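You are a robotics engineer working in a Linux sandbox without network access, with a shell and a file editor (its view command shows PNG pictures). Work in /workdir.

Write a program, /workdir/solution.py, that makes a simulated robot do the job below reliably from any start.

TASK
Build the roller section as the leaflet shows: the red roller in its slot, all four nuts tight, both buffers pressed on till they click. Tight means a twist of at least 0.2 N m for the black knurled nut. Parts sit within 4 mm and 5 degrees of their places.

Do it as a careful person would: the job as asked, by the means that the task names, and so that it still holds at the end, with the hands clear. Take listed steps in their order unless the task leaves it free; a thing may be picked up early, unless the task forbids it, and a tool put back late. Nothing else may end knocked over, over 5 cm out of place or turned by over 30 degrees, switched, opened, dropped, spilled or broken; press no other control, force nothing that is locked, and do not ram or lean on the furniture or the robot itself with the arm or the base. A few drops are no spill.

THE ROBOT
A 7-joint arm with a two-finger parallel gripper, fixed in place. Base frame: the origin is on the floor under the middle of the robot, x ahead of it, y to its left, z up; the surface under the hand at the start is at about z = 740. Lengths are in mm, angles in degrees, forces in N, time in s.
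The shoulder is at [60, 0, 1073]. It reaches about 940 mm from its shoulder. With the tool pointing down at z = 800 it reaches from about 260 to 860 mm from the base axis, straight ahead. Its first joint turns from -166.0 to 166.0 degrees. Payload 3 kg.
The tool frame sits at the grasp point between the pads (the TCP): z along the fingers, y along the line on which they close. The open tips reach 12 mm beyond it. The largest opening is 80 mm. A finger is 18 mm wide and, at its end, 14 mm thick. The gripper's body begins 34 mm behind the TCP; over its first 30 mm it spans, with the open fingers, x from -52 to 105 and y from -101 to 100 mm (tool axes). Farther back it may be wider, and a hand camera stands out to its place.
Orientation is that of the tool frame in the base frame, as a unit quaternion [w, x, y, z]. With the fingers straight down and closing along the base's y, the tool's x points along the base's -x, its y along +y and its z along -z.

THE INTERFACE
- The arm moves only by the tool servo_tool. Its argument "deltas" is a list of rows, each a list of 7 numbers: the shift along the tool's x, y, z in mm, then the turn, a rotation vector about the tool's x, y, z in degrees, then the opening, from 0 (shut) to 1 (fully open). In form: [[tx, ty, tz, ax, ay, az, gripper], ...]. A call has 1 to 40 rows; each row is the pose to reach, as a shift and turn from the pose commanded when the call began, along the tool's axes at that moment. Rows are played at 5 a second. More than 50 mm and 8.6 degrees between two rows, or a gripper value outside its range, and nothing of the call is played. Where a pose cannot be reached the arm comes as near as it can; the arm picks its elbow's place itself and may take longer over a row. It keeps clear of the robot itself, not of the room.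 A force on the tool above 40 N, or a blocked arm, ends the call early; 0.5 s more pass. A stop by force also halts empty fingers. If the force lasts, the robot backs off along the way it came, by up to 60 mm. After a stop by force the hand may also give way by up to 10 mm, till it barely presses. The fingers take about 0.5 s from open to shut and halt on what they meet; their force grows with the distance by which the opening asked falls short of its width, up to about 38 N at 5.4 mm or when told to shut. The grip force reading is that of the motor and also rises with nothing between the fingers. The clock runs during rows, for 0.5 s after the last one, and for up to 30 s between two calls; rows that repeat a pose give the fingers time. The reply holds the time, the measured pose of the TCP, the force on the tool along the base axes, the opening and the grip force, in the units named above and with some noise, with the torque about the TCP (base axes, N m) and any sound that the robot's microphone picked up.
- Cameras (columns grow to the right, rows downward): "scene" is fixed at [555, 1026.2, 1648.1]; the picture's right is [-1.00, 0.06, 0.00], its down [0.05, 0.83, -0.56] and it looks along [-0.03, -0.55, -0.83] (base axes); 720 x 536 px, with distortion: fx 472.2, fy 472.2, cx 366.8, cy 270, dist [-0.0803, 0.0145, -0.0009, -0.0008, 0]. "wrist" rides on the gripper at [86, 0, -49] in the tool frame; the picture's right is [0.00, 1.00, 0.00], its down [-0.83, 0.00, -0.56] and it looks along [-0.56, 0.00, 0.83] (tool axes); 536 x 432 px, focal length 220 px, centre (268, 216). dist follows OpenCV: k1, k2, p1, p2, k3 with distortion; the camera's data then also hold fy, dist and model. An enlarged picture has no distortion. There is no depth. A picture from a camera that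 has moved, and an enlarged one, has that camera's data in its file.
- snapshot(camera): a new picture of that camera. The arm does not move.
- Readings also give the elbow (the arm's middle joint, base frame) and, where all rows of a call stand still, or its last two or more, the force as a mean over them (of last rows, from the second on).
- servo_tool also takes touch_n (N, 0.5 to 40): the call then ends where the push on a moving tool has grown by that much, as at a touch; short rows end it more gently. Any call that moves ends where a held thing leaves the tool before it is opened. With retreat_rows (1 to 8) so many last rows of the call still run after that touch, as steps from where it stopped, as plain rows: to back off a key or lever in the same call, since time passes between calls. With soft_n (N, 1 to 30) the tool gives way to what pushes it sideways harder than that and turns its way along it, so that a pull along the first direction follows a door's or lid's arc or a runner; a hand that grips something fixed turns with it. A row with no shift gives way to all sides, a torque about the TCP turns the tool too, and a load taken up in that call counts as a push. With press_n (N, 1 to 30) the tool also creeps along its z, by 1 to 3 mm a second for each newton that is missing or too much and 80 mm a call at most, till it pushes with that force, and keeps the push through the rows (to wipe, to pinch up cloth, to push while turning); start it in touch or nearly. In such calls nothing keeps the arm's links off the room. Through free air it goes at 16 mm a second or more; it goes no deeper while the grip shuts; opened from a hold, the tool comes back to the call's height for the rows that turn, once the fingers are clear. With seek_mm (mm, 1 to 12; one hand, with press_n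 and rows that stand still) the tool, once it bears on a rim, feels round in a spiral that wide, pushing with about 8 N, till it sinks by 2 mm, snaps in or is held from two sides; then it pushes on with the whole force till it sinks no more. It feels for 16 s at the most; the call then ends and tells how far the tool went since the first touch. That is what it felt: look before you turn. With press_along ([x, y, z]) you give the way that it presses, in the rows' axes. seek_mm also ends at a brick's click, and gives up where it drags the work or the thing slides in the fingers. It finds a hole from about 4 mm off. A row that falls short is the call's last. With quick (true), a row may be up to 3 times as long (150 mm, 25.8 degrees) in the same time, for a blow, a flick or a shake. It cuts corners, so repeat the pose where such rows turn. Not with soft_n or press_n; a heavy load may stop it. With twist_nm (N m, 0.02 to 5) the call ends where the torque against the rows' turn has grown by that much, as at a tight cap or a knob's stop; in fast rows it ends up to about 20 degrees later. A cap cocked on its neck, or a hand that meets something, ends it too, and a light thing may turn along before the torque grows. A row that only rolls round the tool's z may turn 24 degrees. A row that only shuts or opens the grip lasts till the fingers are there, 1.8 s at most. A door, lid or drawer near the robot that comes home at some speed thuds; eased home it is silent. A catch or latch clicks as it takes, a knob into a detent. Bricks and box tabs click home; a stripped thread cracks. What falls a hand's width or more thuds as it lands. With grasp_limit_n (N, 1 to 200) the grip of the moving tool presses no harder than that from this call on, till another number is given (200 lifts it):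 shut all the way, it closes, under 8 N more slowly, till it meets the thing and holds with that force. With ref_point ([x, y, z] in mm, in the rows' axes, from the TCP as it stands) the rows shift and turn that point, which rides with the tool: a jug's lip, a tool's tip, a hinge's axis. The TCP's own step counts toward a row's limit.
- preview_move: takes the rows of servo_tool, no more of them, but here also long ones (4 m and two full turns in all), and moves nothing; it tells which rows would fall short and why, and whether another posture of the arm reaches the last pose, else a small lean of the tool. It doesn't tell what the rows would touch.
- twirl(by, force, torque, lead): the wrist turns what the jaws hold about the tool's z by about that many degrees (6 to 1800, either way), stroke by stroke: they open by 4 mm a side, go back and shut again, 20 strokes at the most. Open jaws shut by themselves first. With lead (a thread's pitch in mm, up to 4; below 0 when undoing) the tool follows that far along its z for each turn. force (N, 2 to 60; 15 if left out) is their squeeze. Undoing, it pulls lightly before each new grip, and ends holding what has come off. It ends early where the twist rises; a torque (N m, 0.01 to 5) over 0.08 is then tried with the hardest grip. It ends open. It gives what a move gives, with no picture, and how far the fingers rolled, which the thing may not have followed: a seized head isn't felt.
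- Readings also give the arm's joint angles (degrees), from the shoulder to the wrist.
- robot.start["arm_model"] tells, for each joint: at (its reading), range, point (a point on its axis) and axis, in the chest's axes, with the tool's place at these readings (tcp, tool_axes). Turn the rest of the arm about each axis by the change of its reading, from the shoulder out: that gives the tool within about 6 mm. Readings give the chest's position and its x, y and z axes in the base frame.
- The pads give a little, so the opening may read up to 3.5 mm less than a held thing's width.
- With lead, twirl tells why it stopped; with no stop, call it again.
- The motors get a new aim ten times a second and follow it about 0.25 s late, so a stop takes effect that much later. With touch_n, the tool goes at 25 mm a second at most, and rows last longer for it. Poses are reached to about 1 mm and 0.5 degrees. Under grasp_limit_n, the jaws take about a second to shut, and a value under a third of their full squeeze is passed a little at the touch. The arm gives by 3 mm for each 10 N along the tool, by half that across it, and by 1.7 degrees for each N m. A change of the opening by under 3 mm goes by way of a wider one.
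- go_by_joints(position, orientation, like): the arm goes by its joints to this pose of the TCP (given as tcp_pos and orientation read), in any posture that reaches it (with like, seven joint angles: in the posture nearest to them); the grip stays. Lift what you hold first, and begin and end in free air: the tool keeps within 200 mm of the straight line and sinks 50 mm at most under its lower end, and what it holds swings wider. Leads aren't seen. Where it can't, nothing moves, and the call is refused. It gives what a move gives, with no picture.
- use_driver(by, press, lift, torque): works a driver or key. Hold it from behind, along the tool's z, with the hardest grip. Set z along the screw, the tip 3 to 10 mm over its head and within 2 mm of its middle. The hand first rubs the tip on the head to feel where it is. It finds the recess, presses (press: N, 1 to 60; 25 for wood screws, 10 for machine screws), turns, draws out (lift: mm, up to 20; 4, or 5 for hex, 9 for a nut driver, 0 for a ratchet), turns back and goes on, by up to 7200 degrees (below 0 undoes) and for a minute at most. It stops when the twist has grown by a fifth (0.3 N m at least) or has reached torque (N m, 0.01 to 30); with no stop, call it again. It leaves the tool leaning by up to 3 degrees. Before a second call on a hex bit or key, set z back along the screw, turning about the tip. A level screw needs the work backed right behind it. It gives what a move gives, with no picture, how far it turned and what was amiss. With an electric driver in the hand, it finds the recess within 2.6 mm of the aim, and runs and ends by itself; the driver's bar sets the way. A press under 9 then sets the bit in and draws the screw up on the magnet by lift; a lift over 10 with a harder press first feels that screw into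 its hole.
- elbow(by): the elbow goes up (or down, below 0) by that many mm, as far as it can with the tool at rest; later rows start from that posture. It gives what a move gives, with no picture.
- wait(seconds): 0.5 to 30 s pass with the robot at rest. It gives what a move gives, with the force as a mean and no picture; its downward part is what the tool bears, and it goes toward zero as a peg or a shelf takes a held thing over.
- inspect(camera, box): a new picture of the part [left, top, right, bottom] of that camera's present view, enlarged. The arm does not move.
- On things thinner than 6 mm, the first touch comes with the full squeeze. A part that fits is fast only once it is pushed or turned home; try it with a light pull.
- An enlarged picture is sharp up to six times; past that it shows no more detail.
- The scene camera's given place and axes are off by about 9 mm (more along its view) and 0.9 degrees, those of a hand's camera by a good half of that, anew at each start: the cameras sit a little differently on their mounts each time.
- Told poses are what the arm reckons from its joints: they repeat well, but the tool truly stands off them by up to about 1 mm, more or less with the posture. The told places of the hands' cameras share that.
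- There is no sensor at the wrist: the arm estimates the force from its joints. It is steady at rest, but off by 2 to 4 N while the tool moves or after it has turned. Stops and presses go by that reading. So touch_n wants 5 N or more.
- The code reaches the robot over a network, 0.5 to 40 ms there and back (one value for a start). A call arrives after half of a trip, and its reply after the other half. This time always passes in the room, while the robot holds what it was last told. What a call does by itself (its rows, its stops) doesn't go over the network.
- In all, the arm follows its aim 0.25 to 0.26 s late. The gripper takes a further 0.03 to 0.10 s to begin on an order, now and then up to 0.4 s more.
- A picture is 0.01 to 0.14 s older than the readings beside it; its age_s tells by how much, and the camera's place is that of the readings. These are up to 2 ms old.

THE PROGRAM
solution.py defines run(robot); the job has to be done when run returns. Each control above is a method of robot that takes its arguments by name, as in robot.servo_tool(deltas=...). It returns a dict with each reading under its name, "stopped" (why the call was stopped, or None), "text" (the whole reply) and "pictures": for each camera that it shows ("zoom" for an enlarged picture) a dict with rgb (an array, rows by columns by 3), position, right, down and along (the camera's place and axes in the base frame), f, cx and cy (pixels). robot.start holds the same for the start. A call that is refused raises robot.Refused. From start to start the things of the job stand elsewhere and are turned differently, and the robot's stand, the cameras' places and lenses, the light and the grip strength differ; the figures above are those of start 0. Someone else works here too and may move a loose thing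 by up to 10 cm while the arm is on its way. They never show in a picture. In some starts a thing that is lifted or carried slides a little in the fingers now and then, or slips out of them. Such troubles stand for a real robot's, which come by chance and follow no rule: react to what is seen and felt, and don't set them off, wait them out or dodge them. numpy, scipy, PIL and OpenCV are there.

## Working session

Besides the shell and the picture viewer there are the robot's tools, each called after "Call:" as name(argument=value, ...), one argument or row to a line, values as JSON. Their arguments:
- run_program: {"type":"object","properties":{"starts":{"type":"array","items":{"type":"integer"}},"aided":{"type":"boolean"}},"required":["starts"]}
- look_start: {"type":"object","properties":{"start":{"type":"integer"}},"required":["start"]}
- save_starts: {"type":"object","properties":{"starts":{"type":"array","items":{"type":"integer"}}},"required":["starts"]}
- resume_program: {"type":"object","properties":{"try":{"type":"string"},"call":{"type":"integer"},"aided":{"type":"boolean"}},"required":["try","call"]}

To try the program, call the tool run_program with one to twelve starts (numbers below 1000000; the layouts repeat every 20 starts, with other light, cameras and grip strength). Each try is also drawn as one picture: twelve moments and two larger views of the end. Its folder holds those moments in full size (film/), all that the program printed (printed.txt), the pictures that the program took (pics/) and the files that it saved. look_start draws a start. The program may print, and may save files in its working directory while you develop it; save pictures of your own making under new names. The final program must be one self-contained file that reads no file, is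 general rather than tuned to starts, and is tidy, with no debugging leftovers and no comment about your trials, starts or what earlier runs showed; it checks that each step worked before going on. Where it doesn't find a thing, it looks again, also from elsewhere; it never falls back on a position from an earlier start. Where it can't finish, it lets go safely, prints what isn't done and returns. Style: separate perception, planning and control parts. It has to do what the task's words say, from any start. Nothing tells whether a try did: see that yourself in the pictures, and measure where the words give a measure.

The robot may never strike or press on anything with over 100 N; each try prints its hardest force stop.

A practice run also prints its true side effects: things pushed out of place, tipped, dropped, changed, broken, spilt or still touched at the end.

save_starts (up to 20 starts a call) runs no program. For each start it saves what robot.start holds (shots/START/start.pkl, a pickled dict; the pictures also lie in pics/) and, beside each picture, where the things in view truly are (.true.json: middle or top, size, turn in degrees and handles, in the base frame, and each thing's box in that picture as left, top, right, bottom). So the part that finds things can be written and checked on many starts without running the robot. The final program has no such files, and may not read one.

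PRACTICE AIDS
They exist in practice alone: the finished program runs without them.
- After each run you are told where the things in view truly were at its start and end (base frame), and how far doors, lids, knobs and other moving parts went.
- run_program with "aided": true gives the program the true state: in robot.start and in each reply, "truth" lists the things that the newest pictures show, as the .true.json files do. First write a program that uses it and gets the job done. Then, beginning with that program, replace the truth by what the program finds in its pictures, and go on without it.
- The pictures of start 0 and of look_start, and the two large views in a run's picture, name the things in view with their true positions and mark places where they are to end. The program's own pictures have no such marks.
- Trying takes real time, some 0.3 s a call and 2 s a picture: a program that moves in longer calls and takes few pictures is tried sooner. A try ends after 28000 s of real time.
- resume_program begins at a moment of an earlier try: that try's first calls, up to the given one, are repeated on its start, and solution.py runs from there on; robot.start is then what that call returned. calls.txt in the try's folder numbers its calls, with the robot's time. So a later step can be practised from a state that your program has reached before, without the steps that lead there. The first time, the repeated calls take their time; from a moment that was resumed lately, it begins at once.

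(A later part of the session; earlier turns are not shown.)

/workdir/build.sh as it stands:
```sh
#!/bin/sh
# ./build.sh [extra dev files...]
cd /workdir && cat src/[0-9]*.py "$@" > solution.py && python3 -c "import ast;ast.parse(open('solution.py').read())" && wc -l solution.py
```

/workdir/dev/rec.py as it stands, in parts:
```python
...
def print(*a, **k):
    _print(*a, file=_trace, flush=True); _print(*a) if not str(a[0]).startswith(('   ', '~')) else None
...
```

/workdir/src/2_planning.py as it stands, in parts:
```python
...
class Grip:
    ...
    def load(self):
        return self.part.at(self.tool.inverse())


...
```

```bash
cd /workdir && cat src/4_job.py
```

```text
# ======================================================================================
# The job
# ======================================================================================

HIGH_Z, ATTEMPTS = 1110.0, 10
BAR_SEARCH = 0.9 * np.array([0 * X, Y, -Y, X, -X])


class Job:
    def __init__(self, robot):
        self.troubles = (Trouble, robot.Refused)
        self.arm = Arm(robot)
        self.eyes = Eyes(robot, self.arm)
        self.world, self.grip, self.picked_at = None, None, None
        self.seats, self.started, self.way_made_for = [], None, None
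        self.surveys, self.misses = 0, collections.Counter()

    # ---- Getting to know the bench ----

    def begin(self):
        """Finds the frame and the leaflet, reads the leaflet and trues up both cameras on the frame."""
        arm, eyes = self.arm, self.eyes
        arm.opening = FULL_OPENING
        arm.move(Pose((*arm.pose.p[:2], max(HIGH_Z, arm.pose.p[2])), arm.pose.R))
        frame = self.find_frame()
        eyes.bench = frame(grid(np.arange(-450, 450, 20), np.arange(-140, 200, 20), (0,)))
        views, leaflet = [], None
        for second in (False, True):
            views += self.overview(frame, second)
            frame = spot_frame(views[-3], Chart(frame, (300, 300), 4)) or frame
            frame, seen = true_up_wrist(views, frame)
            leaflet = find_leaflet(views, Chart(frame, (500, 500), 6))
            if leaflet and seen > 0.6:
                break
        else:
            raise Trouble('the frame and the leaflet could not both be made out')
        self.world = World(frame, leaflet)
        red_slot = self.read_leaflet()
        close = []
        for tool in calibration_poses(frame):
            self.travel(tool)
            end = np.sign(frame.local(tool.p)[0]) * grid((110, 215), (-55, 55), (0,))
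            close += [eyes.look(eyes.wrist), *eyes.zoom(eyes.wrist, frame(end + Z * 40))]
        self.world.frame, seen = true_up_wrist(views + close, frame)
        if seen < 0.6:
            raise Trouble('the frame could not be measured')
        self.seats = plan_seats(self.world, red_slot)
        self.true_up_scene()
        self.take_stock(views + [eyes.look(eyes.scene)])

    def find_frame(self):
        """Looks for the frame with the scene camera, and failing that with the hand camera from several places."""
        arm, eyes = self.arm, self.eyes
        chart = Chart(upright((400, 0, BENCH_Z)), (700, 1000), 6)
        for azimuth in (None, 0, 40, 80, -40, -80):
            if azimuth is not None:
                arc = np.linspace(heading(arm.pose.p - SHOULDER), azimuth, 4)[1:]
                arm.move(*[tool_pose(SHOULDER * X + 520 * bearing(angle) + Z * HIGH_Z, angle + 180) for angle in arc])
            for camera in (eyes.scene, eyes.wrist):
                frame = spot_frame(eyes.look(camera), chart)
                if frame:
                    return frame
        raise Trouble('the frame is nowhere to be seen')

    def overview(self, frame, second):
        views = []
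        for tool in overview_poses(frame, second):
            self.travel(tool)
            views.append(self.eyes.look(self.eyes.wrist))
        return views

    def true_up_scene(self):
        eyes, frame = self.eyes, self.world.frame
        self.travel(overview_poses(frame, False)[0])
        views = [eyes.look(eyes.scene)]
        aim_scene(views[0], frame)
        for end in (-1, 1):
            views += eyes.zoom(eyes.scene, frame(grid((30 * end, 225 * end), (-66, 66), (0, 50))))
        true_up_scene(views, frame)

    def read_leaflet(self):
        eyes, leaflet = self.eyes, self.world.leaflet
        panel = leaflet @ SHEET @ Pose(TOP_VIEW_MIDDLE)
        corners = panel(grid(*[(-half, half) for half in TOP_VIEW_HALF], (0,)))
        for back, rise in ((230, 200), (260, 240), (200, 170)):
            place = panel.p - back * leaflet.y + Z * rise
            self.travel(tool_pose(place, heading(place - SHOULDER) + 345))
            for camera in (eyes.wrist, eyes.scene):
                slot = read_red_slot(eyes.zoom(camera, corners), leaflet)
                if slot is not None:
                    return slot
        raise Trouble('the leaflet could not be read')

    def take_stock(self, views):
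        """Notes where the loose parts and the wooden holders are."""
        world = self.world
        chart = Chart(world.frame, (620, 400), 3)
        world.loose = []
        for kind in KINDS:
            missing = kind.count - sum(part.kind is kind for part in world.fitted)
            world.loose += find_parts(views, kind, missing, chart, world)
        from_above = [view for view in views if view.camera.on_hand]
        world.wood, world.spots = Wood(from_above, chart, world.solids()), open_spots(from_above, chart, world)

    def survey(self):
        """Looks over the whole bench again, every other time from other places."""
        self.surveys += 1
        views = self.overview(self.world.frame, self.surveys % 2 == 0)
        self.world.leaflet = find_leaflet(views, Chart(self.world.frame, (500, 500), 6)) or self.world.leaflet
        self.take_stock(views + [self.eyes.look(self.eyes.scene)])

    # ---- Moving about ----

    def travel(self, goal, step=45):
        arm = self.arm
        load = self.grip and self.grip.load()
        stops = self.world.route(arm.pose, goal, max(arm.width, arm.opening), load) if self.world else [goal]
        if stops:
            arm.move(*stops, step=min(step, 30) if load else step)
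        arm.raise_elbow()

    def close_views(self, part):
        """Enlarged views of a part from where the hand is; a bar gets a whole view and one for each end."""
        eyes, corners = self.eyes, part.corners()
        if part.kind is not BAR:
            return eyes.zoom(eyes.wrist, corners)
        return [eyes.look(eyes.wrist), *[view for end in bar_ends(part) for view in eyes.zoom(eyes.wrist, end)]]

    def locate(self, part, doubt):
        """The part as it is seen from where the hand is. The scene camera only helps with a bar's slope."""
        views = self.close_views(part)
        for end in bar_ends(part) if part.kind is BAR else ():
            views += self.eyes.zoom(self.eyes.scene, end, weight=0.03)
        return refit(views, part.kind, part.pose, doubt, self.world.solids(), WIDE)

    def inspect(self, part):
        """The part as it is seen from two places close by, or None."""
        world, views = self.world, []
        self.arm.opening = FULL_OPENING
        for tool in inspection_poses(world, part):
            self.travel(tool)
            views += self.close_views(part)
        found = measure(views, part, world)
        found.views = views
        return found if found.seen >= part.kind.proof else None

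    # ---- Picking up ----

    def find_part(self, seat):
        """The loose part that is to go into the seat, measured from close by."""
        world = self.world
        if not any(part.kind is seat.kind for part in world.loose):
            self.survey()
        part = choose_part(world, seat, self.arm.pose)
        if not part:
            raise Trouble(f'no loose {seat.kind.name} is in sight')
        self.examine(part)
        return part

    def fetch(self, part, seat):
        """Gets the part into the hand, or at least into a better place."""
        ways = [(plan_pick, self.take), (plan_freeing, self.lay_in_the_open)]
        if part.kind is NUT:
            ways.insert(1, (plan_sliding, self.slide_out))
        elif part.kind is BAR:
            ways.append((plan_pull, self.pull_clear))
        for planner, action in ways:
            plan = planner(self.world, part, seat, self.arm.pose)
            if plan:
                return action(part, plan)
        self.forget(part.kind)
        raise Trouble(f'the hand has no room to take the {part.kind.name}')

    def take(self, part, grasp):
        arm = self.arm
        self.grasp(part, grasp)
        self.world.loose.remove(part)
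        self.grip, self.picked_at = Grip(part, grasp.hold), arm.pose
        arm.move(arm.pose.shifted(Z * 25), step=10)
        if part.kind is BAR:
            arm.move(arm.pose.shifted(Z * 45), step=20)

    def lay_in_the_open(self, part, plan):
        """Moves a part that lies awkwardly to where the hand can take it properly."""
        grasp, rest = plan
        self.take(part, grasp)
        self.arm.feel(self.line_up(rest).shifted(-Z * 2), 2, 7)
        self.let_go()
        self.world.loose.append(rest.part)

    def examine(self, part):
        """Measures a loose part from close by."""
        found = self.inspect(part)
        if not found or self.world.doubtful(found):
            self.world.phantoms.append(part)
            self.lose_track(part)
        part.pose, part.seen, part.views = found.pose, found.seen, found.views

    def forget(self, kind):
        """Drops what is known of the loose parts of a kind, so that they will be looked for again."""
        self.world.loose = [part for part in self.world.loose if part.kind is not kind]

    def lose_track(self, part):
        self.forget(part.kind)
        raise Trouble(f'the {part.kind.name} is not where it was')

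    def grasp(self, part, grasp):
        """Goes down to the part, takes a last look and grips it."""
        arm = self.arm
        self.travel(backed(grasp.tool, STANDOFF))
        arm.opening = grasp.opening
        tool = arm.feel(backed(grasp.tool, 24), 20, 10) < 3 and self.last_look(part, grasp.tool)
        there = tool and arm.feel(tool, 4, 7) < 2.5
        if there:
            arm.set_fingers(0)
        if not there or abs(arm.width - grasp.hold.width) > 3.8:
            self.world.failed_grasps.append(grasp.tool)
            arm.set_fingers(grasp.opening)
            arm.move(backed(grasp.tool, STANDOFF), step=20)
            self.lose_track(part)

    def last_look(self, part, tool):
        """The grasp corrected by one more picture, or None if the part has gone."""
        view, solids = self.eyes.look(self.eyes.wrist), self.world.solids(without=part)
        if refit([view], part.kind, part.pose, (1.5, 1.5, 0.3), solids, NARROW).seen < 0.8 * part.kind.proof:
            return None
        found = refit(part.views + [view], part.kind, part.pose, (3, 3, 0.3), solids, NARROW)
        return tool.shifted(found.pose.p - part.pose.p)

    def pull_clear(self, bar, plan):
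        """Pulls a bar out by its end to where its middle can be gripped."""
        arm, (grasp, stops) = self.arm, plan
        self.grasp(bar, grasp)
        try:
            for stop in stops:
                if arm.feel(stop, 5, 15) > 6:
                    raise Trouble('the bar caught on something')
        finally:
            arm.set_fingers(grasp.opening + 8)
            arm.move(arm.pose.shifted(Z * STANDOFF), step=20)
            self.survey()

    def slide_out(self, nut, plan):
        """Puts the shut fingers lightly on a nut, and slides it out of its corner or tips it over."""
        arm, (tool, shift, lying) = self.arm, plan
        self.travel(backed(tool, STANDOFF))
        arm.set_fingers(0)
        if arm.feel(backed(tool, 10), 20, 10) < 3 and arm.feel(backed(tool, -4), 2, 6) < 7:
            touch = arm.pose.shifted(-1.2 * Z)
            arm.feel(touch, 1, 15)
            arm.feel(touch.shifted(shift), 2, 20)
            nut.pose = lying
        arm.move(backed(arm.pose, STANDOFF), step=20)

    # ---- Putting in ----

    def measure_grip(self):
        """Sees how the part sits in the fingers now."""
        arm, grip = self.arm, self.grip
        if arm.width < grip.width / 2:
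            raise Trouble(f'the {grip.kind.name} has left the fingers')
        found = self.locate(Part(grip.kind, arm.pose @ grip.tool.inverse()), (0.7, 4, 2))
        if found.seen < 0.6 * grip.kind.proof:
            self.put_back()
            raise Trouble(f'the {grip.kind.name} cannot be made out in the fingers')
        grip.tool = found.pose.inverse() @ arm.pose

    def line_up(self, seat):
        """Brings the part over its seat, and returns the tool's pose that would seat it."""
        arm, rise, goal = self.arm, Z * (seat.entry + 7), None
        for looks in range(5):
            earlier, goal = goal, plan_placing(self.world, seat, self.grip, arm.pose)
            if not goal:
                self.put_back()
                raise Trouble(f'the {seat.kind.name} sits badly in the fingers')
            if apart(arm.pose, goal.shifted(rise)) > 30:
                self.travel(goal.shifted(rise + Z * 12))
                if arm.feel(goal.shifted(rise), 10, 10) > 8:
                    self.put_back()
                    raise Trouble(f'something is in the way over the place of {seat.name}')
            arm.settle(goal.shifted(rise))
            if earlier and apart(earlier, goal, max(seat.kind.half)) < 2 * looks:
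                return goal
            self.measure_grip()
        raise Trouble(f'the {seat.kind.name} keeps shifting in the fingers')

    def place(self, seat):
        """Lowers the part into its seat and lets go."""
        self.arm.clicked = False
        goal = self.line_up(seat)
        lower = {BAR: self.lower_bar, NUT: self.lower_nut, BUFFER: self.lower_buffer}.get(seat.kind, self.lower_roller)
        if not lower(goal, seat):
            self.misses[seat] += 1
            self.arm.move(goal.shifted(Z * (seat.entry + 10)), step=8)
            if self.misses[seat] % (len(BAR_SEARCH) if seat.kind is BAR else 2) == 0:
                self.put_back()
            raise Trouble(f'{seat.name} did not go down into its place')
        self.let_go()

    def lower_roller(self, goal, seat):
        """A roller that stops early may only have slid down in the fingers, and be seated all the same."""
        if self.arm.feel(goal.shifted(Z * 12), 5, 7) < 3 and self.arm.feel(goal, 2, 7) < 4:
            return True
        return seat.holds(self.locate(seat.part, (2, 2, 3)))

    def lower_bar(self, goal, seat):
        """Goes down onto the studs, aiming a little differently after each miss, and then on past the hubs."""
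        arm, frame = self.arm, self.world.frame
        goal = goal.shifted(frame.R @ BAR_SEARCH[self.misses[seat] % len(BAR_SEARCH)])
        if arm.feel(goal.shifted(Z * 10), 2, 7) > 2:
            return False
        self.measure_grip()
        holes = seat.pose.local((arm.pose @ self.grip.tool.inverse())([X * STUD_X, -X * STUD_X]))
        if holes[:, 2].max() > seat.entry - 4:
            return False
        outward = 0.6 * unit(level(seat.pose.p - frame.p))
        arm.feel(goal.shifted(outward + Z * 9), 1, 7)
        arm.feel(goal.shifted(outward + Z * 4), 1, 7)
        return True

    def make_way(self, bar_seat):
        """Slides each roller away from the bar's side, or else the bar may come to rest on its hub."""
        arm = self.arm
        seats = [seat for seat in self.seats if seat.kind in ROLLERS]
        for seat in sorted(seats, key=lambda seat: np.linalg.norm(seat.pose.p - arm.pose.p)):
            arm.opening = FULL_OPENING
            tool = plan_making_way(self.world, seat, bar_seat, arm.pose)
            if tool:
                self.travel(tool, step=20)
                arm.set_fingers(0, LIGHT_GRIP)
                missing = arm.width < DRUM_LENGTH - 8
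                arm.set_fingers(FULL_OPENING)
                if missing:
                    self.world.fitted.remove(seat.part)
                    self.lose_track(seat.part)
        arm.move(arm.aim.shifted(Z * 45), step=20)
        self.way_made_for = bar_seat

    def lower_nut(self, goal, seat):
        if self.arm.feel(goal, 1.5, 6) > 2.5:
            self.arm.press(8, seek_mm=4)
        return self.arm.pose.p[2] - goal.p[2] < 2.5

    def lower_buffer(self, goal, seat):
        """Slips the buffer over its pin. It is let go before it clicks, since a rigid grip could work it loose."""
        arm, rise = self.arm, 7
        if arm.feel(goal.shifted(Z * rise), 1.5, 7) > 6:
            arm.press(8, seek_mm=4)
        return arm.pose.p[2] - goal.p[2] < rise + 6

    def let_go(self):
        self.arm.set_fingers(self.grip.release)
        self.grip = None
        self.arm.move(self.arm.pose.shifted(Z * 20), self.arm.pose.shifted(Z * 60), step=15)

    def put_back(self):
        """Sets the held part down where it was taken from."""
        kind = self.grip.kind
        self.travel(self.picked_at.shifted(Z * STANDOFF))
        self.arm.feel(self.picked_at, 3, 7)
        self.let_go()
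        self.forget(kind)

    # ---- Making fast ----

    def find_on_post(self, seat, over):
        """From the tool pose over, sees that the nut or buffer is on its stud or pin, and how high it still sits."""
        self.travel(over)
        found = self.locate(Part(seat.kind, seat.part.pose.shifted(Z * 4)), (0.7, 4, 3))
        off = found.pose.p - seat.part.pose.p
        self.started = seat if found.seen > 0.8 * seat.kind.proof and np.linalg.norm(level(off)) < 3 else None
        if not self.started:
            self.forget(seat.kind)
            raise Trouble(f'{seat.name} is not on its post')
        return off[2]

    def tighten(self, seat):
        """Runs the nut down its whole thread, and turns on till the fingers have slipped on it three times."""
        arm, opening = self.arm, 2 * NUT.half[0] + 6
        down = tool_pose(seat.part.pose.p + Z * 11, heading(seat.pose.p - SHOULDER) + ROLL_MIDDLE + 105)
        height = self.find_on_post(seat, down.shifted(Z * 52))
        left, slips = np.clip(height + 1.5, 0, NUT_TRAVEL), 0
        arm.opening = opening
        arm.settle(down.shifted(Z * 21))
        if arm.feel(down.shifted(Z * left), 3, 7) > 2.5:
            arm.move(down.shifted(Z * 67), step=15)
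            raise Trouble(f'the fingers do not fit round {seat.name}')
        if height < 3 and not arm.tug():
            arm.move(down.shifted(Z * 67), step=15)
            self.world.loose.append(Part(NUT, seat.part.pose.turned(X * 180), 1.0, sided=True))
            self.started = None
            raise Trouble(f'{seat.name} has not taken the thread, so it is to be turned over')
        gently = False
        for _ in range(30):
            turned, slipped = arm.wind(down.shifted(Z * max(left - 0.3, 0)), opening, gently)
            left, slips = left - THREAD_PITCH * turned / 360, (slips + 1) * slipped
            gently = slipped or (left < -0.5 and not gently)
            if slips == 3 or left < -4:
                break
        arm.move(arm.aim.shifted(Z * 20), arm.aim.shifted(Z * 60), step=15)
        turned_past_the_end = left < -4 and height < 2
        if slips < 3 and not turned_past_the_end:
            raise Trouble(f'{seat.name} did not come tight')

    def press_home(self, seat):
        """Presses on the buffer's top with shut fingers till it clicks."""
        arm = self.arm
        top = tool_pose(seat.pose.p + Z * (BUFFER.half[2] + TIP), heading(seat.pose.p - SHOULDER) + ROLL_MIDDLE + 45)
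        self.find_on_post(seat, top.shifted(Z * 45))
        arm.set_fingers(0)
        arm.feel(top.shifted(Z * 12), 5, 7)
        arm.feel(top.shifted(-Z * 4), 1.5, 12)
        for force in (18, 28):
            if not arm.clicked:
                arm.press(force)
        arm.move(top.shifted(Z * 15), top.shifted(Z * 45), step=15)
        arm.set_fingers(FULL_OPENING / 2)
        if not arm.clicked:
            raise Trouble(f'{seat.name} did not click')

    def check(self, seat):
        """Looks whether the part is in its place, and if it does not seem so, looks again from elsewhere."""
        found = self.locate(seat.part, (2, 2, 3))
        if not seat.holds(found):
            found = self.inspect(seat.part)
        if not found or not seat.holds(found):
            self.forget(seat.kind)
            if found and seat is not self.started:
                self.world.loose.append(found)
            raise Trouble(f'{seat.name} is not in its place')
        self.world.fitted.append(seat.part)

    def bring(self, seat):
        """Fetches a part and puts it in, unless one has already fallen into place."""
        for moves in itertools.count():
            if self.grip:
                return self.place(seat)
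            if moves == 4:
                raise Trouble(f'the {seat.kind.name} could not be taken up')
            part = self.find_part(seat)
            if seat.holds(part) and not part.sided:
                return self.world.loose.remove(part)
            self.fetch(part, seat)

    def install(self, seat):
        """Fits one part; one that is already on its stud or pin is only made fast."""
        if seat.kind is BAR and seat is not self.way_made_for:
            self.make_way(seat)
        if seat is not self.started:
            self.bring(seat)
        if seat.kind is NUT:
            self.tighten(seat)
        elif seat.kind is BUFFER:
            self.press_home(seat)
        self.check(seat)

    def recover(self, seat):
        """After trouble: notes whether the part is still held, and gets the hand into the open. The part may
        slip out during this too. A nut or buffer that was lost close by its post may have dropped onto it."""
        arm, lowest = self.arm, BENCH_Z + 130
        for _ in range(3):
            try:
                arm.set_fingers(arm.opening)
                if self.grip and arm.width < self.grip.width / 2:
                    self.forget(self.grip.kind)
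                    self.grip = None
                    if seat.kind in (NUT, BUFFER) and np.linalg.norm(level(arm.pose.p - seat.pose.p)) < 15:
                        self.started = seat
                if arm.pose.p[2] < lowest:
                    arm.feel(Pose((*arm.pose.p[:2], lowest), arm.pose.R), 10, 25)
                return
            except self.troubles as trouble:
                print(f'{seat.name}: {trouble}')

    def pending(self):
        return [seat for seat in self.seats if seat.part not in self.world.fitted]

    def build(self):
        try:
            self.begin()
        except self.troubles as trouble:
            print(f'looking round: {trouble}')
            self.begin()
        failures = collections.Counter()
        while self.pending():
            seat = self.pending()[0]
            try:
                self.install(seat)
            except self.troubles as trouble:
                print(f'{seat.name}: {trouble}')
                self.recover(seat)
                failures[seat] += 1
                if failures[seat] == ATTEMPTS:
                    raise Trouble(f'{seat.name} could not be fitted') from trouble

    def withdraw(self):
        """Sets down whatever is still held and takes the hand away from the work."""
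        try:
            if self.grip:
                self.put_back()
            if self.world:
                self.travel(overview_poses(self.world.frame, False)[0])
        except self.troubles:
            if self.grip:
                with contextlib.suppress(Trouble):
                    self.arm.feel(Pose((*self.arm.pose.p[:2], BENCH_Z), self.arm.pose.R), 5, 7)
                self.arm.set_fingers(self.grip.release)
            self.arm.feel(self.arm.pose.shifted(Z * 100), 10, 25)


def run(robot):
    job = Job(robot)
    try:
        job.build()
        print('The roller section is built.')
    except job.troubles as trouble:
        print(f'Stopped: {trouble}. Not done: {", ".join(seat.name for seat in job.pending()) or "everything"}.')
    finally:
        job.withdraw()
```

```bash
cd /workdir && cat src/3_control.py
```

```text
# ======================================================================================
# Control
# ======================================================================================

ROLL_STEP, STROKE, RETURN_LIFT = 23.9, 167.0, 12.0
# The pads slip on a nut at about 0.0145 N m for each N of grip, so this grip tightens it well without harm.
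LIGHT_GRIP, WINDING_GRIP, FULL_GRIP = 12, 30, 200


class Arm:
    """Moves the tool and keeps the latest readings. pose is where the tool is, aim where it was last told to be."""

    def __init__(self, robot):
        self.robot = robot
        self.opening, self.clicked = robot.start['gripper_width'], False
        self.note(robot.start)

    def note(self, reply):
        w, x, y, z = reply['orientation']
        self.aim = self.pose = self.reading = Pose(reply['tcp_pos'], Rotation.from_quat([x, y, z, w]).as_matrix())
        self.width, self.elbow = reply['gripper_width'], np.array(reply['elbow'])
        self.stopped = reply['stopped']
        for sound in re.findall(r'snap|click|pop', ' '.join(re.findall(r'heard:.*', reply['text']))):
            self.clicked = sound != 'pop'

    def play(self, poses, **guards):
        """Plays the poses as rows and tells whether nothing stopped them."""
        while poses:
            rows = []
            for pose in poses[:40]:
                row = [*self.aim.local(pose.p), *rotvec(self.aim.R.T @ pose.R), min(self.opening / FULL_OPENING, 1)]
                if np.linalg.norm(row[3:6]) > 170:
                    break
                rows.append([float(value) for value in row])
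            self.note(self.robot.servo_tool(deltas=rows, **guards))
            if self.stopped and 'left the tool' in self.stopped:
                raise Trouble('the part slipped out of the fingers')
            if self.stopped:
                return False
            last, poses = poses[len(rows) - 1], poses[len(rows):]
            if apart(self.pose, last) < 1.8:
                self.aim = last.shifted(0.25 * (self.pose.p - last.p)).turned(0.25 * rotvec(self.pose.R @ last.R.T))
        return True

    def move(self, *stops, step=45.0, rest=1):
        """Goes through free air by way of the stops, and rests for so many rows at the last. With the tool
        aslant the elbow drifts to the side, so then it is raised again every few rows."""
        aslant = max(map(slant, (self.aim, *stops))) > 27
        poses = [pose for a, b in zip((self.aim, *stops), stops) for pose in straight(a, b, step, 6 if aslant else 8)]
        poses += [stops[-1]] * rest
        batch = 12 if aslant else len(poses)
        for first in range(0, len(poses), batch):
            if first:
                self.raise_elbow()
            if not self.play(poses[first:first + batch]):
                raise Trouble(f'a move was stopped: {self.stopped}')
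        if apart(self.pose, stops[-1]) > 12:
            raise Trouble('a move fell short')

    def settle(self, goal):
        """Goes to goal as exactly as the arm can."""
        for _ in range(2):
            self.move(goal, step=15, rest=2)
            if apart(self.pose, goal) < 1.2:
                break

    def feel(self, goal, step, force):
        """Goes towards goal till it meets that force, and tells how far short of it the tool stayed."""
        self.play(straight(self.aim, goal, step) + [goal], touch_n=force)
        return np.linalg.norm(goal.p - self.pose.p)

    def set_fingers(self, opening, force=FULL_GRIP):
        self.opening = opening
        self.play([self.aim] * 3, grasp_limit_n=force)

    def press(self, force, **search):
        """Pushes straight down with that force."""
        self.play([self.aim] * 8, press_n=force, press_along=(self.aim.R.T @ -Z).tolist(), **search)

    def wind(self, start, opening, gently=False):
        """One clockwise stroke of the wrist: grips at start, turns, opens and turns back, lifted clear of the pins.
        Returns how far it turned and, for a gentle stroke, whether the pads rode up on the knurls of a nut that
        would not follow."""
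        self.opening, slipped = 0, False
        self.play([start] * 3, grasp_limit_n=WINDING_GRIP)
        if gently:
            widths = [self.width]
            while len(widths) < 20 and not slipped:
                self.roll([3])
                widths.append(self.width)
                slipped = min(widths[-2:]) - min(widths) > 0.25
            self.roll(np.linspace(0, 1.3 * KNURL_PITCH, 8))
        else:
            self.roll([*np.arange(ROLL_STEP, STROKE, ROLL_STEP), STROKE], twist_nm=1.0)
        turned, self.opening = wrap(heading(start.x) - heading(self.aim.x), 90), opening
        back = np.linspace(0, -turned, int(abs(turned) / ROLL_STEP) + 2)
        if not self.roll([0, 0, *back, -turned, -turned], RETURN_LIFT * np.r_[0, 0, np.ones(len(back)), 0.4, 0]):
            raise Trouble(f'a move was stopped: {self.stopped}')
        return turned, slipped

    def tug(self):
        """Grips what is between the fingers, pulls lightly and lets go. Tells whether it held."""
        start, opening = self.aim, self.opening
        self.set_fingers(0)
        held = self.feel(start.shifted(Z * 8), 1, 7) > 3
        self.feel(start, 1, 7)
        self.set_fingers(opening)
        return held

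    def roll(self, angles, lifts=0, **guards):
        steps = [Pose(-Z * lift, turn(Z * angle)) for angle, lift in np.broadcast(angles, lifts)]
        return self.play([self.aim @ step for step in steps], **guards)

    def raise_elbow(self):
        """Brings the elbow back up if it has drifted to the side."""
        model = posture(self.pose)
        if model and model[0][2] - self.elbow[2] > 6:
            self.note(self.robot.elbow(by=float(model[0][2] - self.elbow[2])))


class Eyes:
    """Takes pictures with the scene camera and the hand camera."""

    def __init__(self, robot, arm):
        self.robot, self.arm = robot, arm
        self.scene = Camera('scene', robot.start['pictures']['scene'])
        self.wrist = Camera('wrist', robot.start['pictures']['wrist'])
        self.wrist.learn_mount(self.wrist.picture, arm.reading)
        self.bench = np.array([r * bearing(a) + Z * BENCH_Z for r in range(500, 950, 30) for a in range(-60, 90, 3)])

    def view(self, camera, picture, weight=1.0):
        if camera.on_hand:
            camera.learn_mount(picture, self.arm.reading)
            self.arm.pose = camera.tool_at(picture)
        hand = hand_solids(self.arm.pose, self.arm.width)
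        blockers = hand[:1] + hand[len(HAND_BODY):] if camera.on_hand else hand
        return View(camera, picture, told_pose(picture), blockers, weight)

    def look(self, camera):
        view = self.view(camera, self.robot.snapshot(camera=camera.name)['pictures'][camera.name])
        view.balance(self.bench)
        return view

    def zoom(self, camera, points, weight=1.0):
        """An enlarged view of the points and a little round them, in a list that is empty if they are out of sight."""
        told = (self.arm.pose @ camera.mount).shifted(camera.offset) if camera.on_hand else told_pose(camera.picture)
        whole = View(camera, camera.picture, told, [])
        points = points[whole.shows(points)]
        if not len(points):
            return []
        pixels, border = whole.project(points), 14 * whole.scale(points)[:, None]
        low, high = (pixels - border).min(axis=0), (pixels + border).max(axis=0)
        size = whole.size * np.clip(((high - low) / whole.size).max(), 1 / 5.5, 1)
        corner = np.clip((low + high - size) / 2, 0, whole.size - size)
        box = [int(value) for value in (*corner, *(corner + size))]
        return [self.view(camera, self.robot.inspect(camera=camera.name, box=box)['pictures']['zoom'], weight)]
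```

```bash
cd /workdir && sed -n 1,5p runs/078_start306/calls.txt | cut -c1-200; wc -l runs/078_start306/calls.txt; ls runs/078_start306/pics | wc -l; ls runs/078_start306/film; cat dev/mk.sh; awk '{print}' runs/078_start306/calls.txt | sed -n 330,470p | cut -c1-100 | paste - - - - | column -t -s $'\t' | cut -c1-200
```

```text
1 1.6 s servo_tool
2 1.6 s snapshot
3 8.0 s servo_tool
4 9.7 s servo_tool
5 9.7 s snapshot
760 runs/078_start306/calls.txt
276
00_0s.png
01_37s.png
02_83s.png
03_131s.png
04_208s.png
05_288s.png
06_444s.png
07_610s.png
08_755s.png
09_883s.png
10_1090s.png
11_1225s.png
#!/bin/bash
# usage: dev/mk.sh [run call] [stop_after_n_seats]
cd /workdir; ./build.sh dev/rec.py
if [ -n "$1" ] && [ "$1" != "-" ]; then echo "RESUME = ('$1', $2)" >> solution.py; fi
if [ -n "$3" ]; then cat >> solution.py <<F
_inst0 = Job.install
def _inst(self, seat):
    if len(self.world.fitted) >= $3: _save(self); raise SystemError('dev stop')
    return _inst0(self, seat)
Job.install = _inst
F
fi
python3 -c "import ast;ast.parse(open('/workdir/solution.py').read())"bash: column: command not found
```

View /workdir/runs/078_start306/film.png

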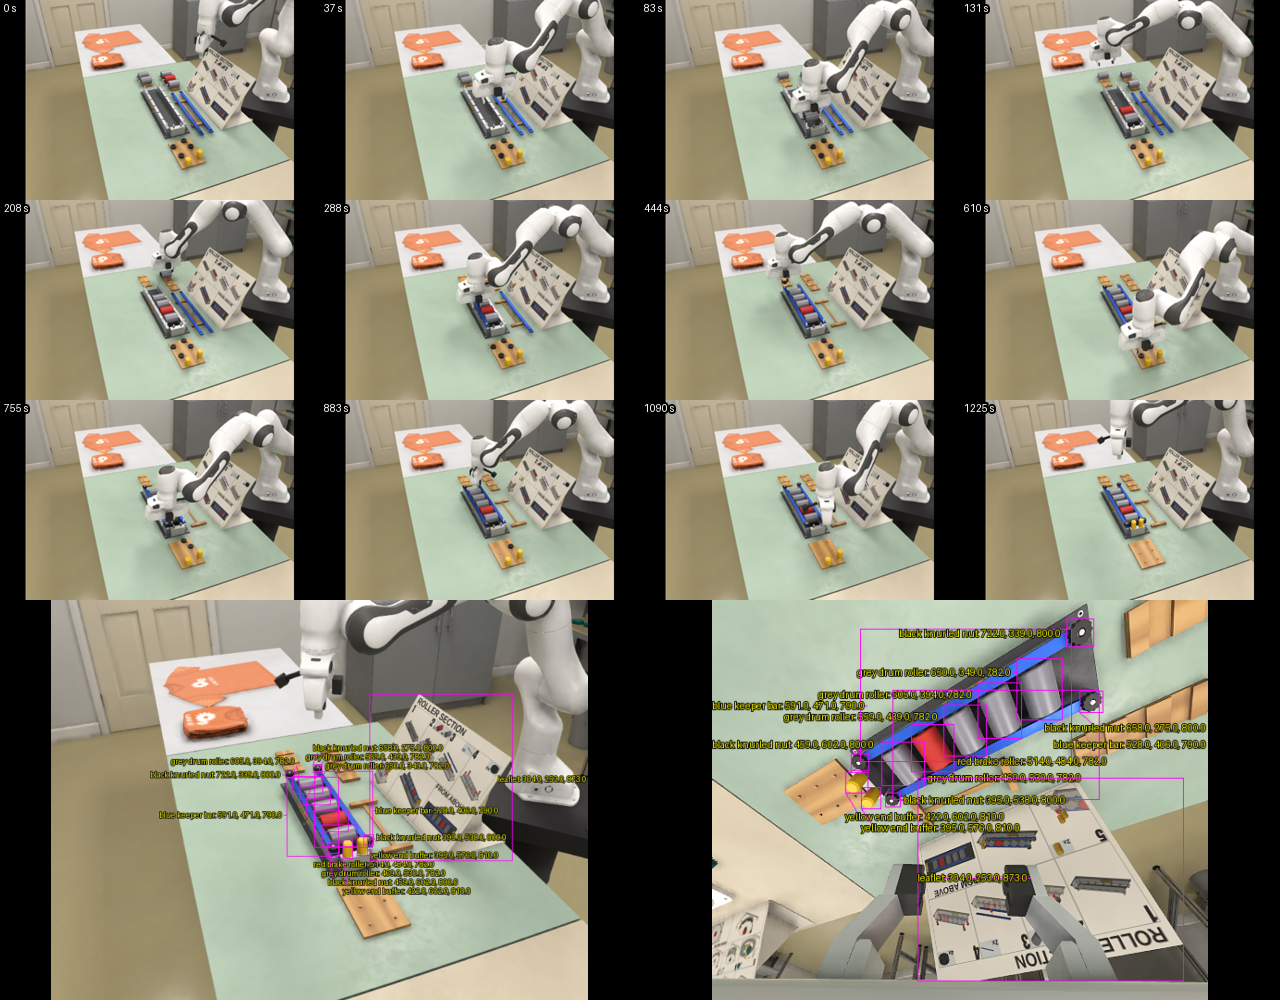

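```bash
cd /workdir && cat dev/rec.py; python3 - <<'E'
import re
for r in ('078_start306',):
    L=[l.split() for l in open(f'runs/{r}/calls.txt')]
    t0=0; out=[]
    for l in L:
        t=float(l[1]); out.append((int(l[0]),round(t-t0,1),l[3][:4], t)); t0=t
    s=''
    for n,d,k,t in out[250:]:
        if k in('snap','insp'): s+=k[0]
        else:
            s+=f' {n}:{d}' if n%10==0 else f' {d}'
    print(s)
E
```

```text
# ---- dev recorder ----
import pickle as _pk, time as _time, traceback as _tb
np.set_printoptions(precision=2, suppress=True, linewidth=200)
_STD = ('clock', 'tcp_pos', 'orientation', 'force', 'moment', 'gripper_width', 'gripper_force', 'joint angles', 'elbow', 'chest position', 'chest axes')
_trace = open('trace.txt', 'w'); _print = print
def print(*a, **k):
    _print(*a, file=_trace, flush=True); _print(*a) if not str(a[0]).startswith(('   ', '~')) else None
class _Rec:
    def __init__(s, robot):
        s._r = robot; s.start = robot.start; s.Refused = robot.Refused; s.log = [('start', {}, s._slim(robot.start))]; s.t0 = _time.time()
    def _slim(s, r):
        r = dict(r); r['pictures'] = {k: {a: b for a, b in v.items() if a != 'rgb'} for k, v in r.get('pictures', {}).items()}; return r
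    def __getattr__(s, name):
        f = getattr(s._r, name)
        def call(**kw):
            r = f(**kw); s.log.append((name, kw, s._slim(r)))
            if name not in ('snapshot', 'inspect'):
                ex = [l for l in r['text'].split('\n') if l.split(':')[0] not in _STD and not l.startswith('joints allow') and not l.startswith('truth')]
                q = r.get('joint angles', [0] * 7)
                print(f"   #{len(s.log)-1} {name[:5]} n={len(kw.get('deltas', []))} { {k: v for k, v in kw.items() if k != 'deltas'} or ''} p={r.get("tcp_pos")} F={r.get("force")} M={r.get("moment")[2]} w={r.get('gripper_width')} q3={q[2]:.0f} q7={q[6]:.0f} t={r.get('clock')} {ex or ''}")
            return r
        return call
_run = run
def run(robot):
    global REC
    REC = _Rec(robot)
    try: _run(REC)
    except Exception: print(_tb.format_exc())
    finally:
        _pk.dump(REC.log, open('log.pkl', 'wb')); print('real time', _time.time() - REC.t0)


def _spy(name, show):
    f = globals()[name]
    def g(*a, **k):
        t = _time.time(); r = f(*a, **k)
        try: print('~', name, show(r, *a), '(%.1fs)' % (_time.time() - t))
        except Exception as e: print('~', name, 'spy', repr(e))
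        return r
    globals()[name] = g
def _pp(p): return f'{p.kind.name} {p.pose.p} x{p.pose.x} z{p.pose.z} seen {p.seen:.2f}'
def _pg(g): return g and f'tool {g.tool.p} yaw/lean {yaw_and_lean(g.tool)} open {g.opening} w {g.hold.width}'
_spy('find_parts', lambda r, *a: ''.join('\n~     ' + _pp(p) for p in r))
_spy('measure', lambda r, *a: _pp(r))
_pp0 = plan_pick
_spy('plan_pick', lambda r, *a: _pg(r)); _pp1 = plan_pick
def plan_pick(*a): return (_pp1 if len(a) == 4 else _pp0)(*a)
_spy('plan_pull', lambda r, *a: r and (_pg(r[0]), [s.p for s in r[1]]))
_spy('fit_frame', lambda r, v, *a: (r[0].p, heading(r[0].x), r[1], v[0].camera.correction.p, rotvec(v[0].camera.correction.R)))
_spy('find_leaflet', lambda r, *a: r and (r.p, heading(r.x)))
def _spym(name, after=None):
    f = getattr(Job, name)
    def g(self, *a, **k):
        print('~ ==', name, getattr(a[0], 'name', '') if a else '', 'real %.0f' % (_time.time() - REC.t0)); r = f(self, *a, **k)
        if after: print('~', name, after(self))
        return r
    setattr(Job, name, g)
for _n in ('find_part', 'lay_in_the_open', 'place', 'tighten', 'survey', 'pull_clear', 'slide_out', 'put_back', 'recover', 'make_way', 'press_home'): _spym(_n)
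_loc = Job.locate
def _locate(self, part, doubt):
    pose = part.pose; f = _loc(self, part, doubt)
    if not self.grip: print('~ locate', part.kind.name, f and (pose.local(f.pose.p), rotvec(pose.R.T @ f.pose.R), round(f.seen, 2)))
    return f
Job.locate = _locate
_ll = Job.last_look
def _last(self, part, tool):
    t = _ll(self, part, tool); print('~ last look', t and t.p - tool.p); return t
Job.last_look = _last
_spym('measure_grip', lambda j: (j.grip.tool.inverse().p, rotvec(DOWN @ j.grip.tool.R.T), 'part', (j.arm.pose @ j.grip.tool.inverse()).p))

# state pickles for resuming
class _P(_pk.Pickler):
    def persistent_id(s, o):
        if isinstance(o, _Rec): return 'REC'
        if isinstance(o, type) and globals().get(o.__name__) is o and o.__name__ in _CLS: return o.__name__
        if isinstance(o, View): return 'Z'
        if isinstance(o, Kind): return next(k for k, v in globals().items() if v is o)
class _U(_pk.Unpickler):
    def persistent_load(s, n): return globals()[n]
_CLS = {k for k, v in list(globals().items()) if isinstance(v, type) and v.__module__ == Job.__module__}
_fetch0, _begin0, _tight0 = Job.find_part, Job.begin, Job.tighten
RESUME = None
def _save(job):
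    n = len(REC.log) - 1 + (RESUME[1] if RESUME else 0)
    with open(f'state_{n}.pkl', 'wb') as f: _P(f).dump({k: v for k, v in job.__dict__.items() if k != 'troubles'})
    print('~ state', n)
def _fetch(self, seat):
    _save(self); return _fetch0(self, seat)
def _begin(self):
    if not RESUME: return _begin0(self)
def _init(self, robot, _i=Job.__init__):
    if not RESUME: return _i(self, robot)
    import glob as _g
    self.__dict__.update(_U(open(_g.glob(f'/workdir/runs/{RESUME[0]}/state_{RESUME[1]}.pkl')[0], 'rb')).load())
    self.troubles = (Trouble, robot.Refused)
    self.arm.clicked = False
    w = self.world
    if w.wood.gaps.ndim == 2:
        broad = cv2.morphologyEx((w.wood.gaps <= 0).astype(np.uint8), cv2.MORPH_OPEN, np.ones((1, 7))) > 0
        w.wood.gaps = np.dstack([w.wood.chart.gaps(broad), w.wood.gaps])
    for p in self.world.loose: p.sided = p.sided or p.kind is BUFFER
Job.find_part, Job.begin, Job.__init__ = _fetch, _begin, _init
Part.sided = False
i 1.2siii 1.2 2.9siii 1.6 2.1 1.3 2.5siii 3.0i 1.2i 1.3 2.6s 2.4 1.0 280:1.7 9.8 1.5 1.1i 1.2i 1.2 2.1 6.3 290:1.3 2.5 2.6i 1.9 2.1 1.3 2.0 3.1 1.1 300:2.0 3.1 1.2 1.9 2.9 1.1 2.0 3.1 1.2 1.9 310:3.1 1.1 2.0 3.2 1.1 1.9 3.1 1.1 1.9 3.2 320:1.3 1.9 2.9 1.3 2.1 3.1 1.1 2.0 3.1 1.3 330:2.0 3.1 1.1 1.9 4.0 1.1 2.7 3.5 1.2 0.7 340:0.7 0.8 0.7 0.7 0.8 0.7 2.1 2.5 1.9 0.7 350:0.7 0.7 0.8 0.7 0.7 0.7 0.7 0.7 1.5 0.7 360:0.8 0.8 0.7 0.7 0.7 0.7 2.2 2.5 1.1 0.7 370:0.7 0.7 0.8 0.7 0.7 0.7 2.1 2.4 2.5i 380:4.0i 1.9i 1.2 2.7s 2.6 1.3 1.7 390:4.5 1.6 1.1i 1.1 2.8 1.3 2.5 3.2i 400:2.0 2.1 1.1 2.9 3.0 1.6 1.9 3.2 1.2 1.9 410:3.8 1.2 2.6 3.9 1.1 2.0 3.1 1.1 1.9 3.1 420:1.2 1.9 3.1 1.1 1.9 3.6 1.3 2.0 3.1 1.3 430:1.9 3.5 1.1 2.0 3.1 1.1 1.9 3.1 1.4 1.9 440:2.9 1.1 2.7 3.2 1.1 0.7 0.7 0.7 0.7 0.8 450:0.7 0.7 0.7 0.7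 0.8 0.7 2.1 2.3 1.1 0.8 460:0.7 0.7 0.7 0.7 0.8 0.8 0.7 0.7 0.7 0.7 470:0.8 2.1 2.5 1.9 1.4 0.8 0.7 0.7 1.5 0.8 480:1.5 0.7 0.8 0.7 0.7 0.7 2.1 2.4 2.5i 490:3.5i 2.0i 5.6 1.3 2.6s 2.4 1.3 500:1.7 13.4 2.3 0.9 1.5 1.1i 1.2 2.6 1.3 510:2.5 5.2 1.7i 2.0 2.1 1.5 2.0 3.1 1.2 520:1.9 3.1 1.1 1.9 3.1 1.2 1.9 3.1 1.1 1.9 530:3.2 1.1 1.9 3.1 1.1 2.0 3.1 1.1 2.7 3.9 540:1.1 1.9 3.1 1.1 1.9 3.5 1.2 1.9 3.1 1.1 550:2.1 3.1 1.2 1.9 3.1 1.1 3.1 3.4 1.1 0.7 560:0.7 0.7 0.8 0.7 0.7 0.7 0.7 0.8 0.7 0.7 570:0.7 2.1 2.5 1.1 0.9 0.7 0.7 0.7 0.7 0.8 580:0.7 0.7 0.7 0.7 0.7 0.8 2.1 2.5 1.1 0.7 590:0.7 0.8 0.7 0.7 0.7 0.7 0.8 0.7 0.7 0.7 600:0.7 2.1 3.0 2.5i 4.0i 1.7i 1.9 610:2.7s 2.6 1.3 1.7 3.9 1.5 1.1i 1.2 620:2.7 1.3 2.5 3.6i 2.0 2.1 1.1 2.0 3.1 630:1.1 2.0 2.9 1.1 2.0 3.0 1.1 1.9 3.1 1.1 640:2.0 2.9 1.1 1.9 3.5 1.4 1.9 2.9 1.1 2.0 650:3.1 1.2 2.0 2.9 1.3 1.9 3.2 1.1 1.9 3.1 660:1.1 1.9 3.2 1.1 1.9 2.9 1.1 2.5 3.2 1.1 670:0.7 0.7 0.7 0.7 0.8 0.7 0.7 0.7 0.7 2.2 680:2.3 1.1 0.7 0.7 0.7 0.8 0.7 0.7 0.7 0.7 690:0.7 2.2 2.3 1.1 0.7 0.7 0.8 0.8 0.7 0.7 700:0.7 0.7 0.8 2.1 2.5 2.5i 3.4i 1.1i 1.2 2.7s 2.5 1.3 1.8 4.9 1.5 1.1i 1.2 3.7 1.1 2.5 1.8i 1.3 2.5 3.4 730:1.7 1.3i 2.4i 1.9i 1.2 2.7s 740:2.4 1.3 1.7 4.4 1.0 1.5 1.1i 1.2 3.7 750:1.3 2.5 3.0i 1.4 2.5 3.3 1.7 1.3i 760:3.8
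```

```bash
cd /workdir && dev/mk.sh && tail -2 solution.py
```

```text
2076 solution.py
Job.find_part, Job.begin, Job.__init__ = _fetch, _begin, _init
Part.sided = False
```

Call:
run_program(
  starts=[306],
)

```text
start 306: the program ran to its end; ended at 1262 s after 806 calls; force stops 0; side effects: none; picture: runs/079_start306/film.png
truly, at the start (base frame, mm): grey drum roller middle [695.0, 90.0, 770.0], turned 135.0 degrees; grey drum roller middle [599.0, 186.0, 770.0], turned 135.0 degrees; grey drum roller middle [827.0, 170.0, 770.0], turned 135.0 degrees; red brake roller middle [647.0, 138.0, 770.0], turned 135.0 degrees; grey drum roller middle [779.0, 218.0, 770.0], turned 135.0 degrees; blue keeper bar middle [430.0, 416.0, 758.0], turned 135.0 degrees; blue keeper bar middle [391.0, 377.0, 758.0], turned 135.0 degrees; black knurled nut middle [386.0, 687.0, 753.0], turned 133.0 degrees; black knurled nut middle [332.0, 723.0, 753.0], turned 133.0 degrees; yellow end buffer middle [290.0, 757.0, 768.0], turned 135.0 degrees; black knurled nut middle [357.0, 629.0, 753.0], turned 130.0 degrees; black knurled nut middle [315.0, 651.0, 753.0], turned 145.0 degrees; yellow end buffer middle [258.0, 693.0, 768.0], turned 149.0 degrees; leaflet middle [304.0, 253.0, 873.0], turned 137.0 degrees
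truly, at the end (base frame, mm): grey drum roller middle [650.0, 349.0, 782.0], turned 135.0 degrees; grey drum roller middle [605.0, 394.0, 782.0], turned 135.0 degrees; grey drum roller middle [559.0, 439.0, 782.0], turned 135.0 degrees; red brake roller middle [514.0, 484.0, 782.0], turned 135.0 degrees; grey drum roller middle [469.0, 529.0, 782.0], turned 135.0 degrees; blue keeper bar middle [591.0, 471.0, 790.0], turned 135.0 degrees; blue keeper bar middle [526.0, 407.0, 790.0], turned 135.0 degrees; black knurled nut middle [722.0, 339.0, 800.0], turned 107.0 degrees; black knurled nut middle [459.0, 602.0, 800.0], turned 109.0 degrees; yellow end buffer middle [422.0, 602.0, 810.0], turned 135.0 degrees; black knurled nut middle [658.0, 275.0, 800.0], turned 106.0 degrees; black knurled nut middle [395.0, 538.0, 800.0], turned 120.0 degrees; yellow end buffer middle [395.0, 576.0, 810.0], turned 104.0 degrees; leaflet middle [304.0, 253.0, 873.0], turned 137.0 degrees
The roller section is built.
real time 1131.7212698459625
```

```bash
cd /workdir && ./build.sh && python3 - <<'E'
import pickle, numpy as np, glob
L=pickle.load(open('runs/079_start306/log.pkl','rb'))
for i,(n,kw,r) in enumerate(L):
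    if n in('snapshot','inspect','start'): continue
    F=np.array(r['force'])
    if np.linalg.norm(F)>14 or (r['stopped'] and 'touch' not in r['stopped']):
        print(i,n,len(kw.get('deltas',[])),{k:v for k,v in kw.items() if k!='deltas'},r['tcp_pos'],F,r['moment'],r['gripper_width'],(r['stopped'] or '')[:110])
E
```

```text
1971 solution.py
438 servo_tool 11 {'touch_n': 6} [459.3, 601.3, 820.5] [1.  0.3 1.6] [0.05, 0.18, 0.15] 25.3 stopped in row 10: the force on the tool changed by as much as was asked; the commanded pose now lies on the r
553 servo_tool 11 {'touch_n': 6} [658.0, 275.2, 820.4] [0.3 0.8 1.8] [-0.08, -0.02, 0.13] 25.1 stopped in row 10: the force on the tool changed by as much as was asked; the commanded pose now lies on the r
```

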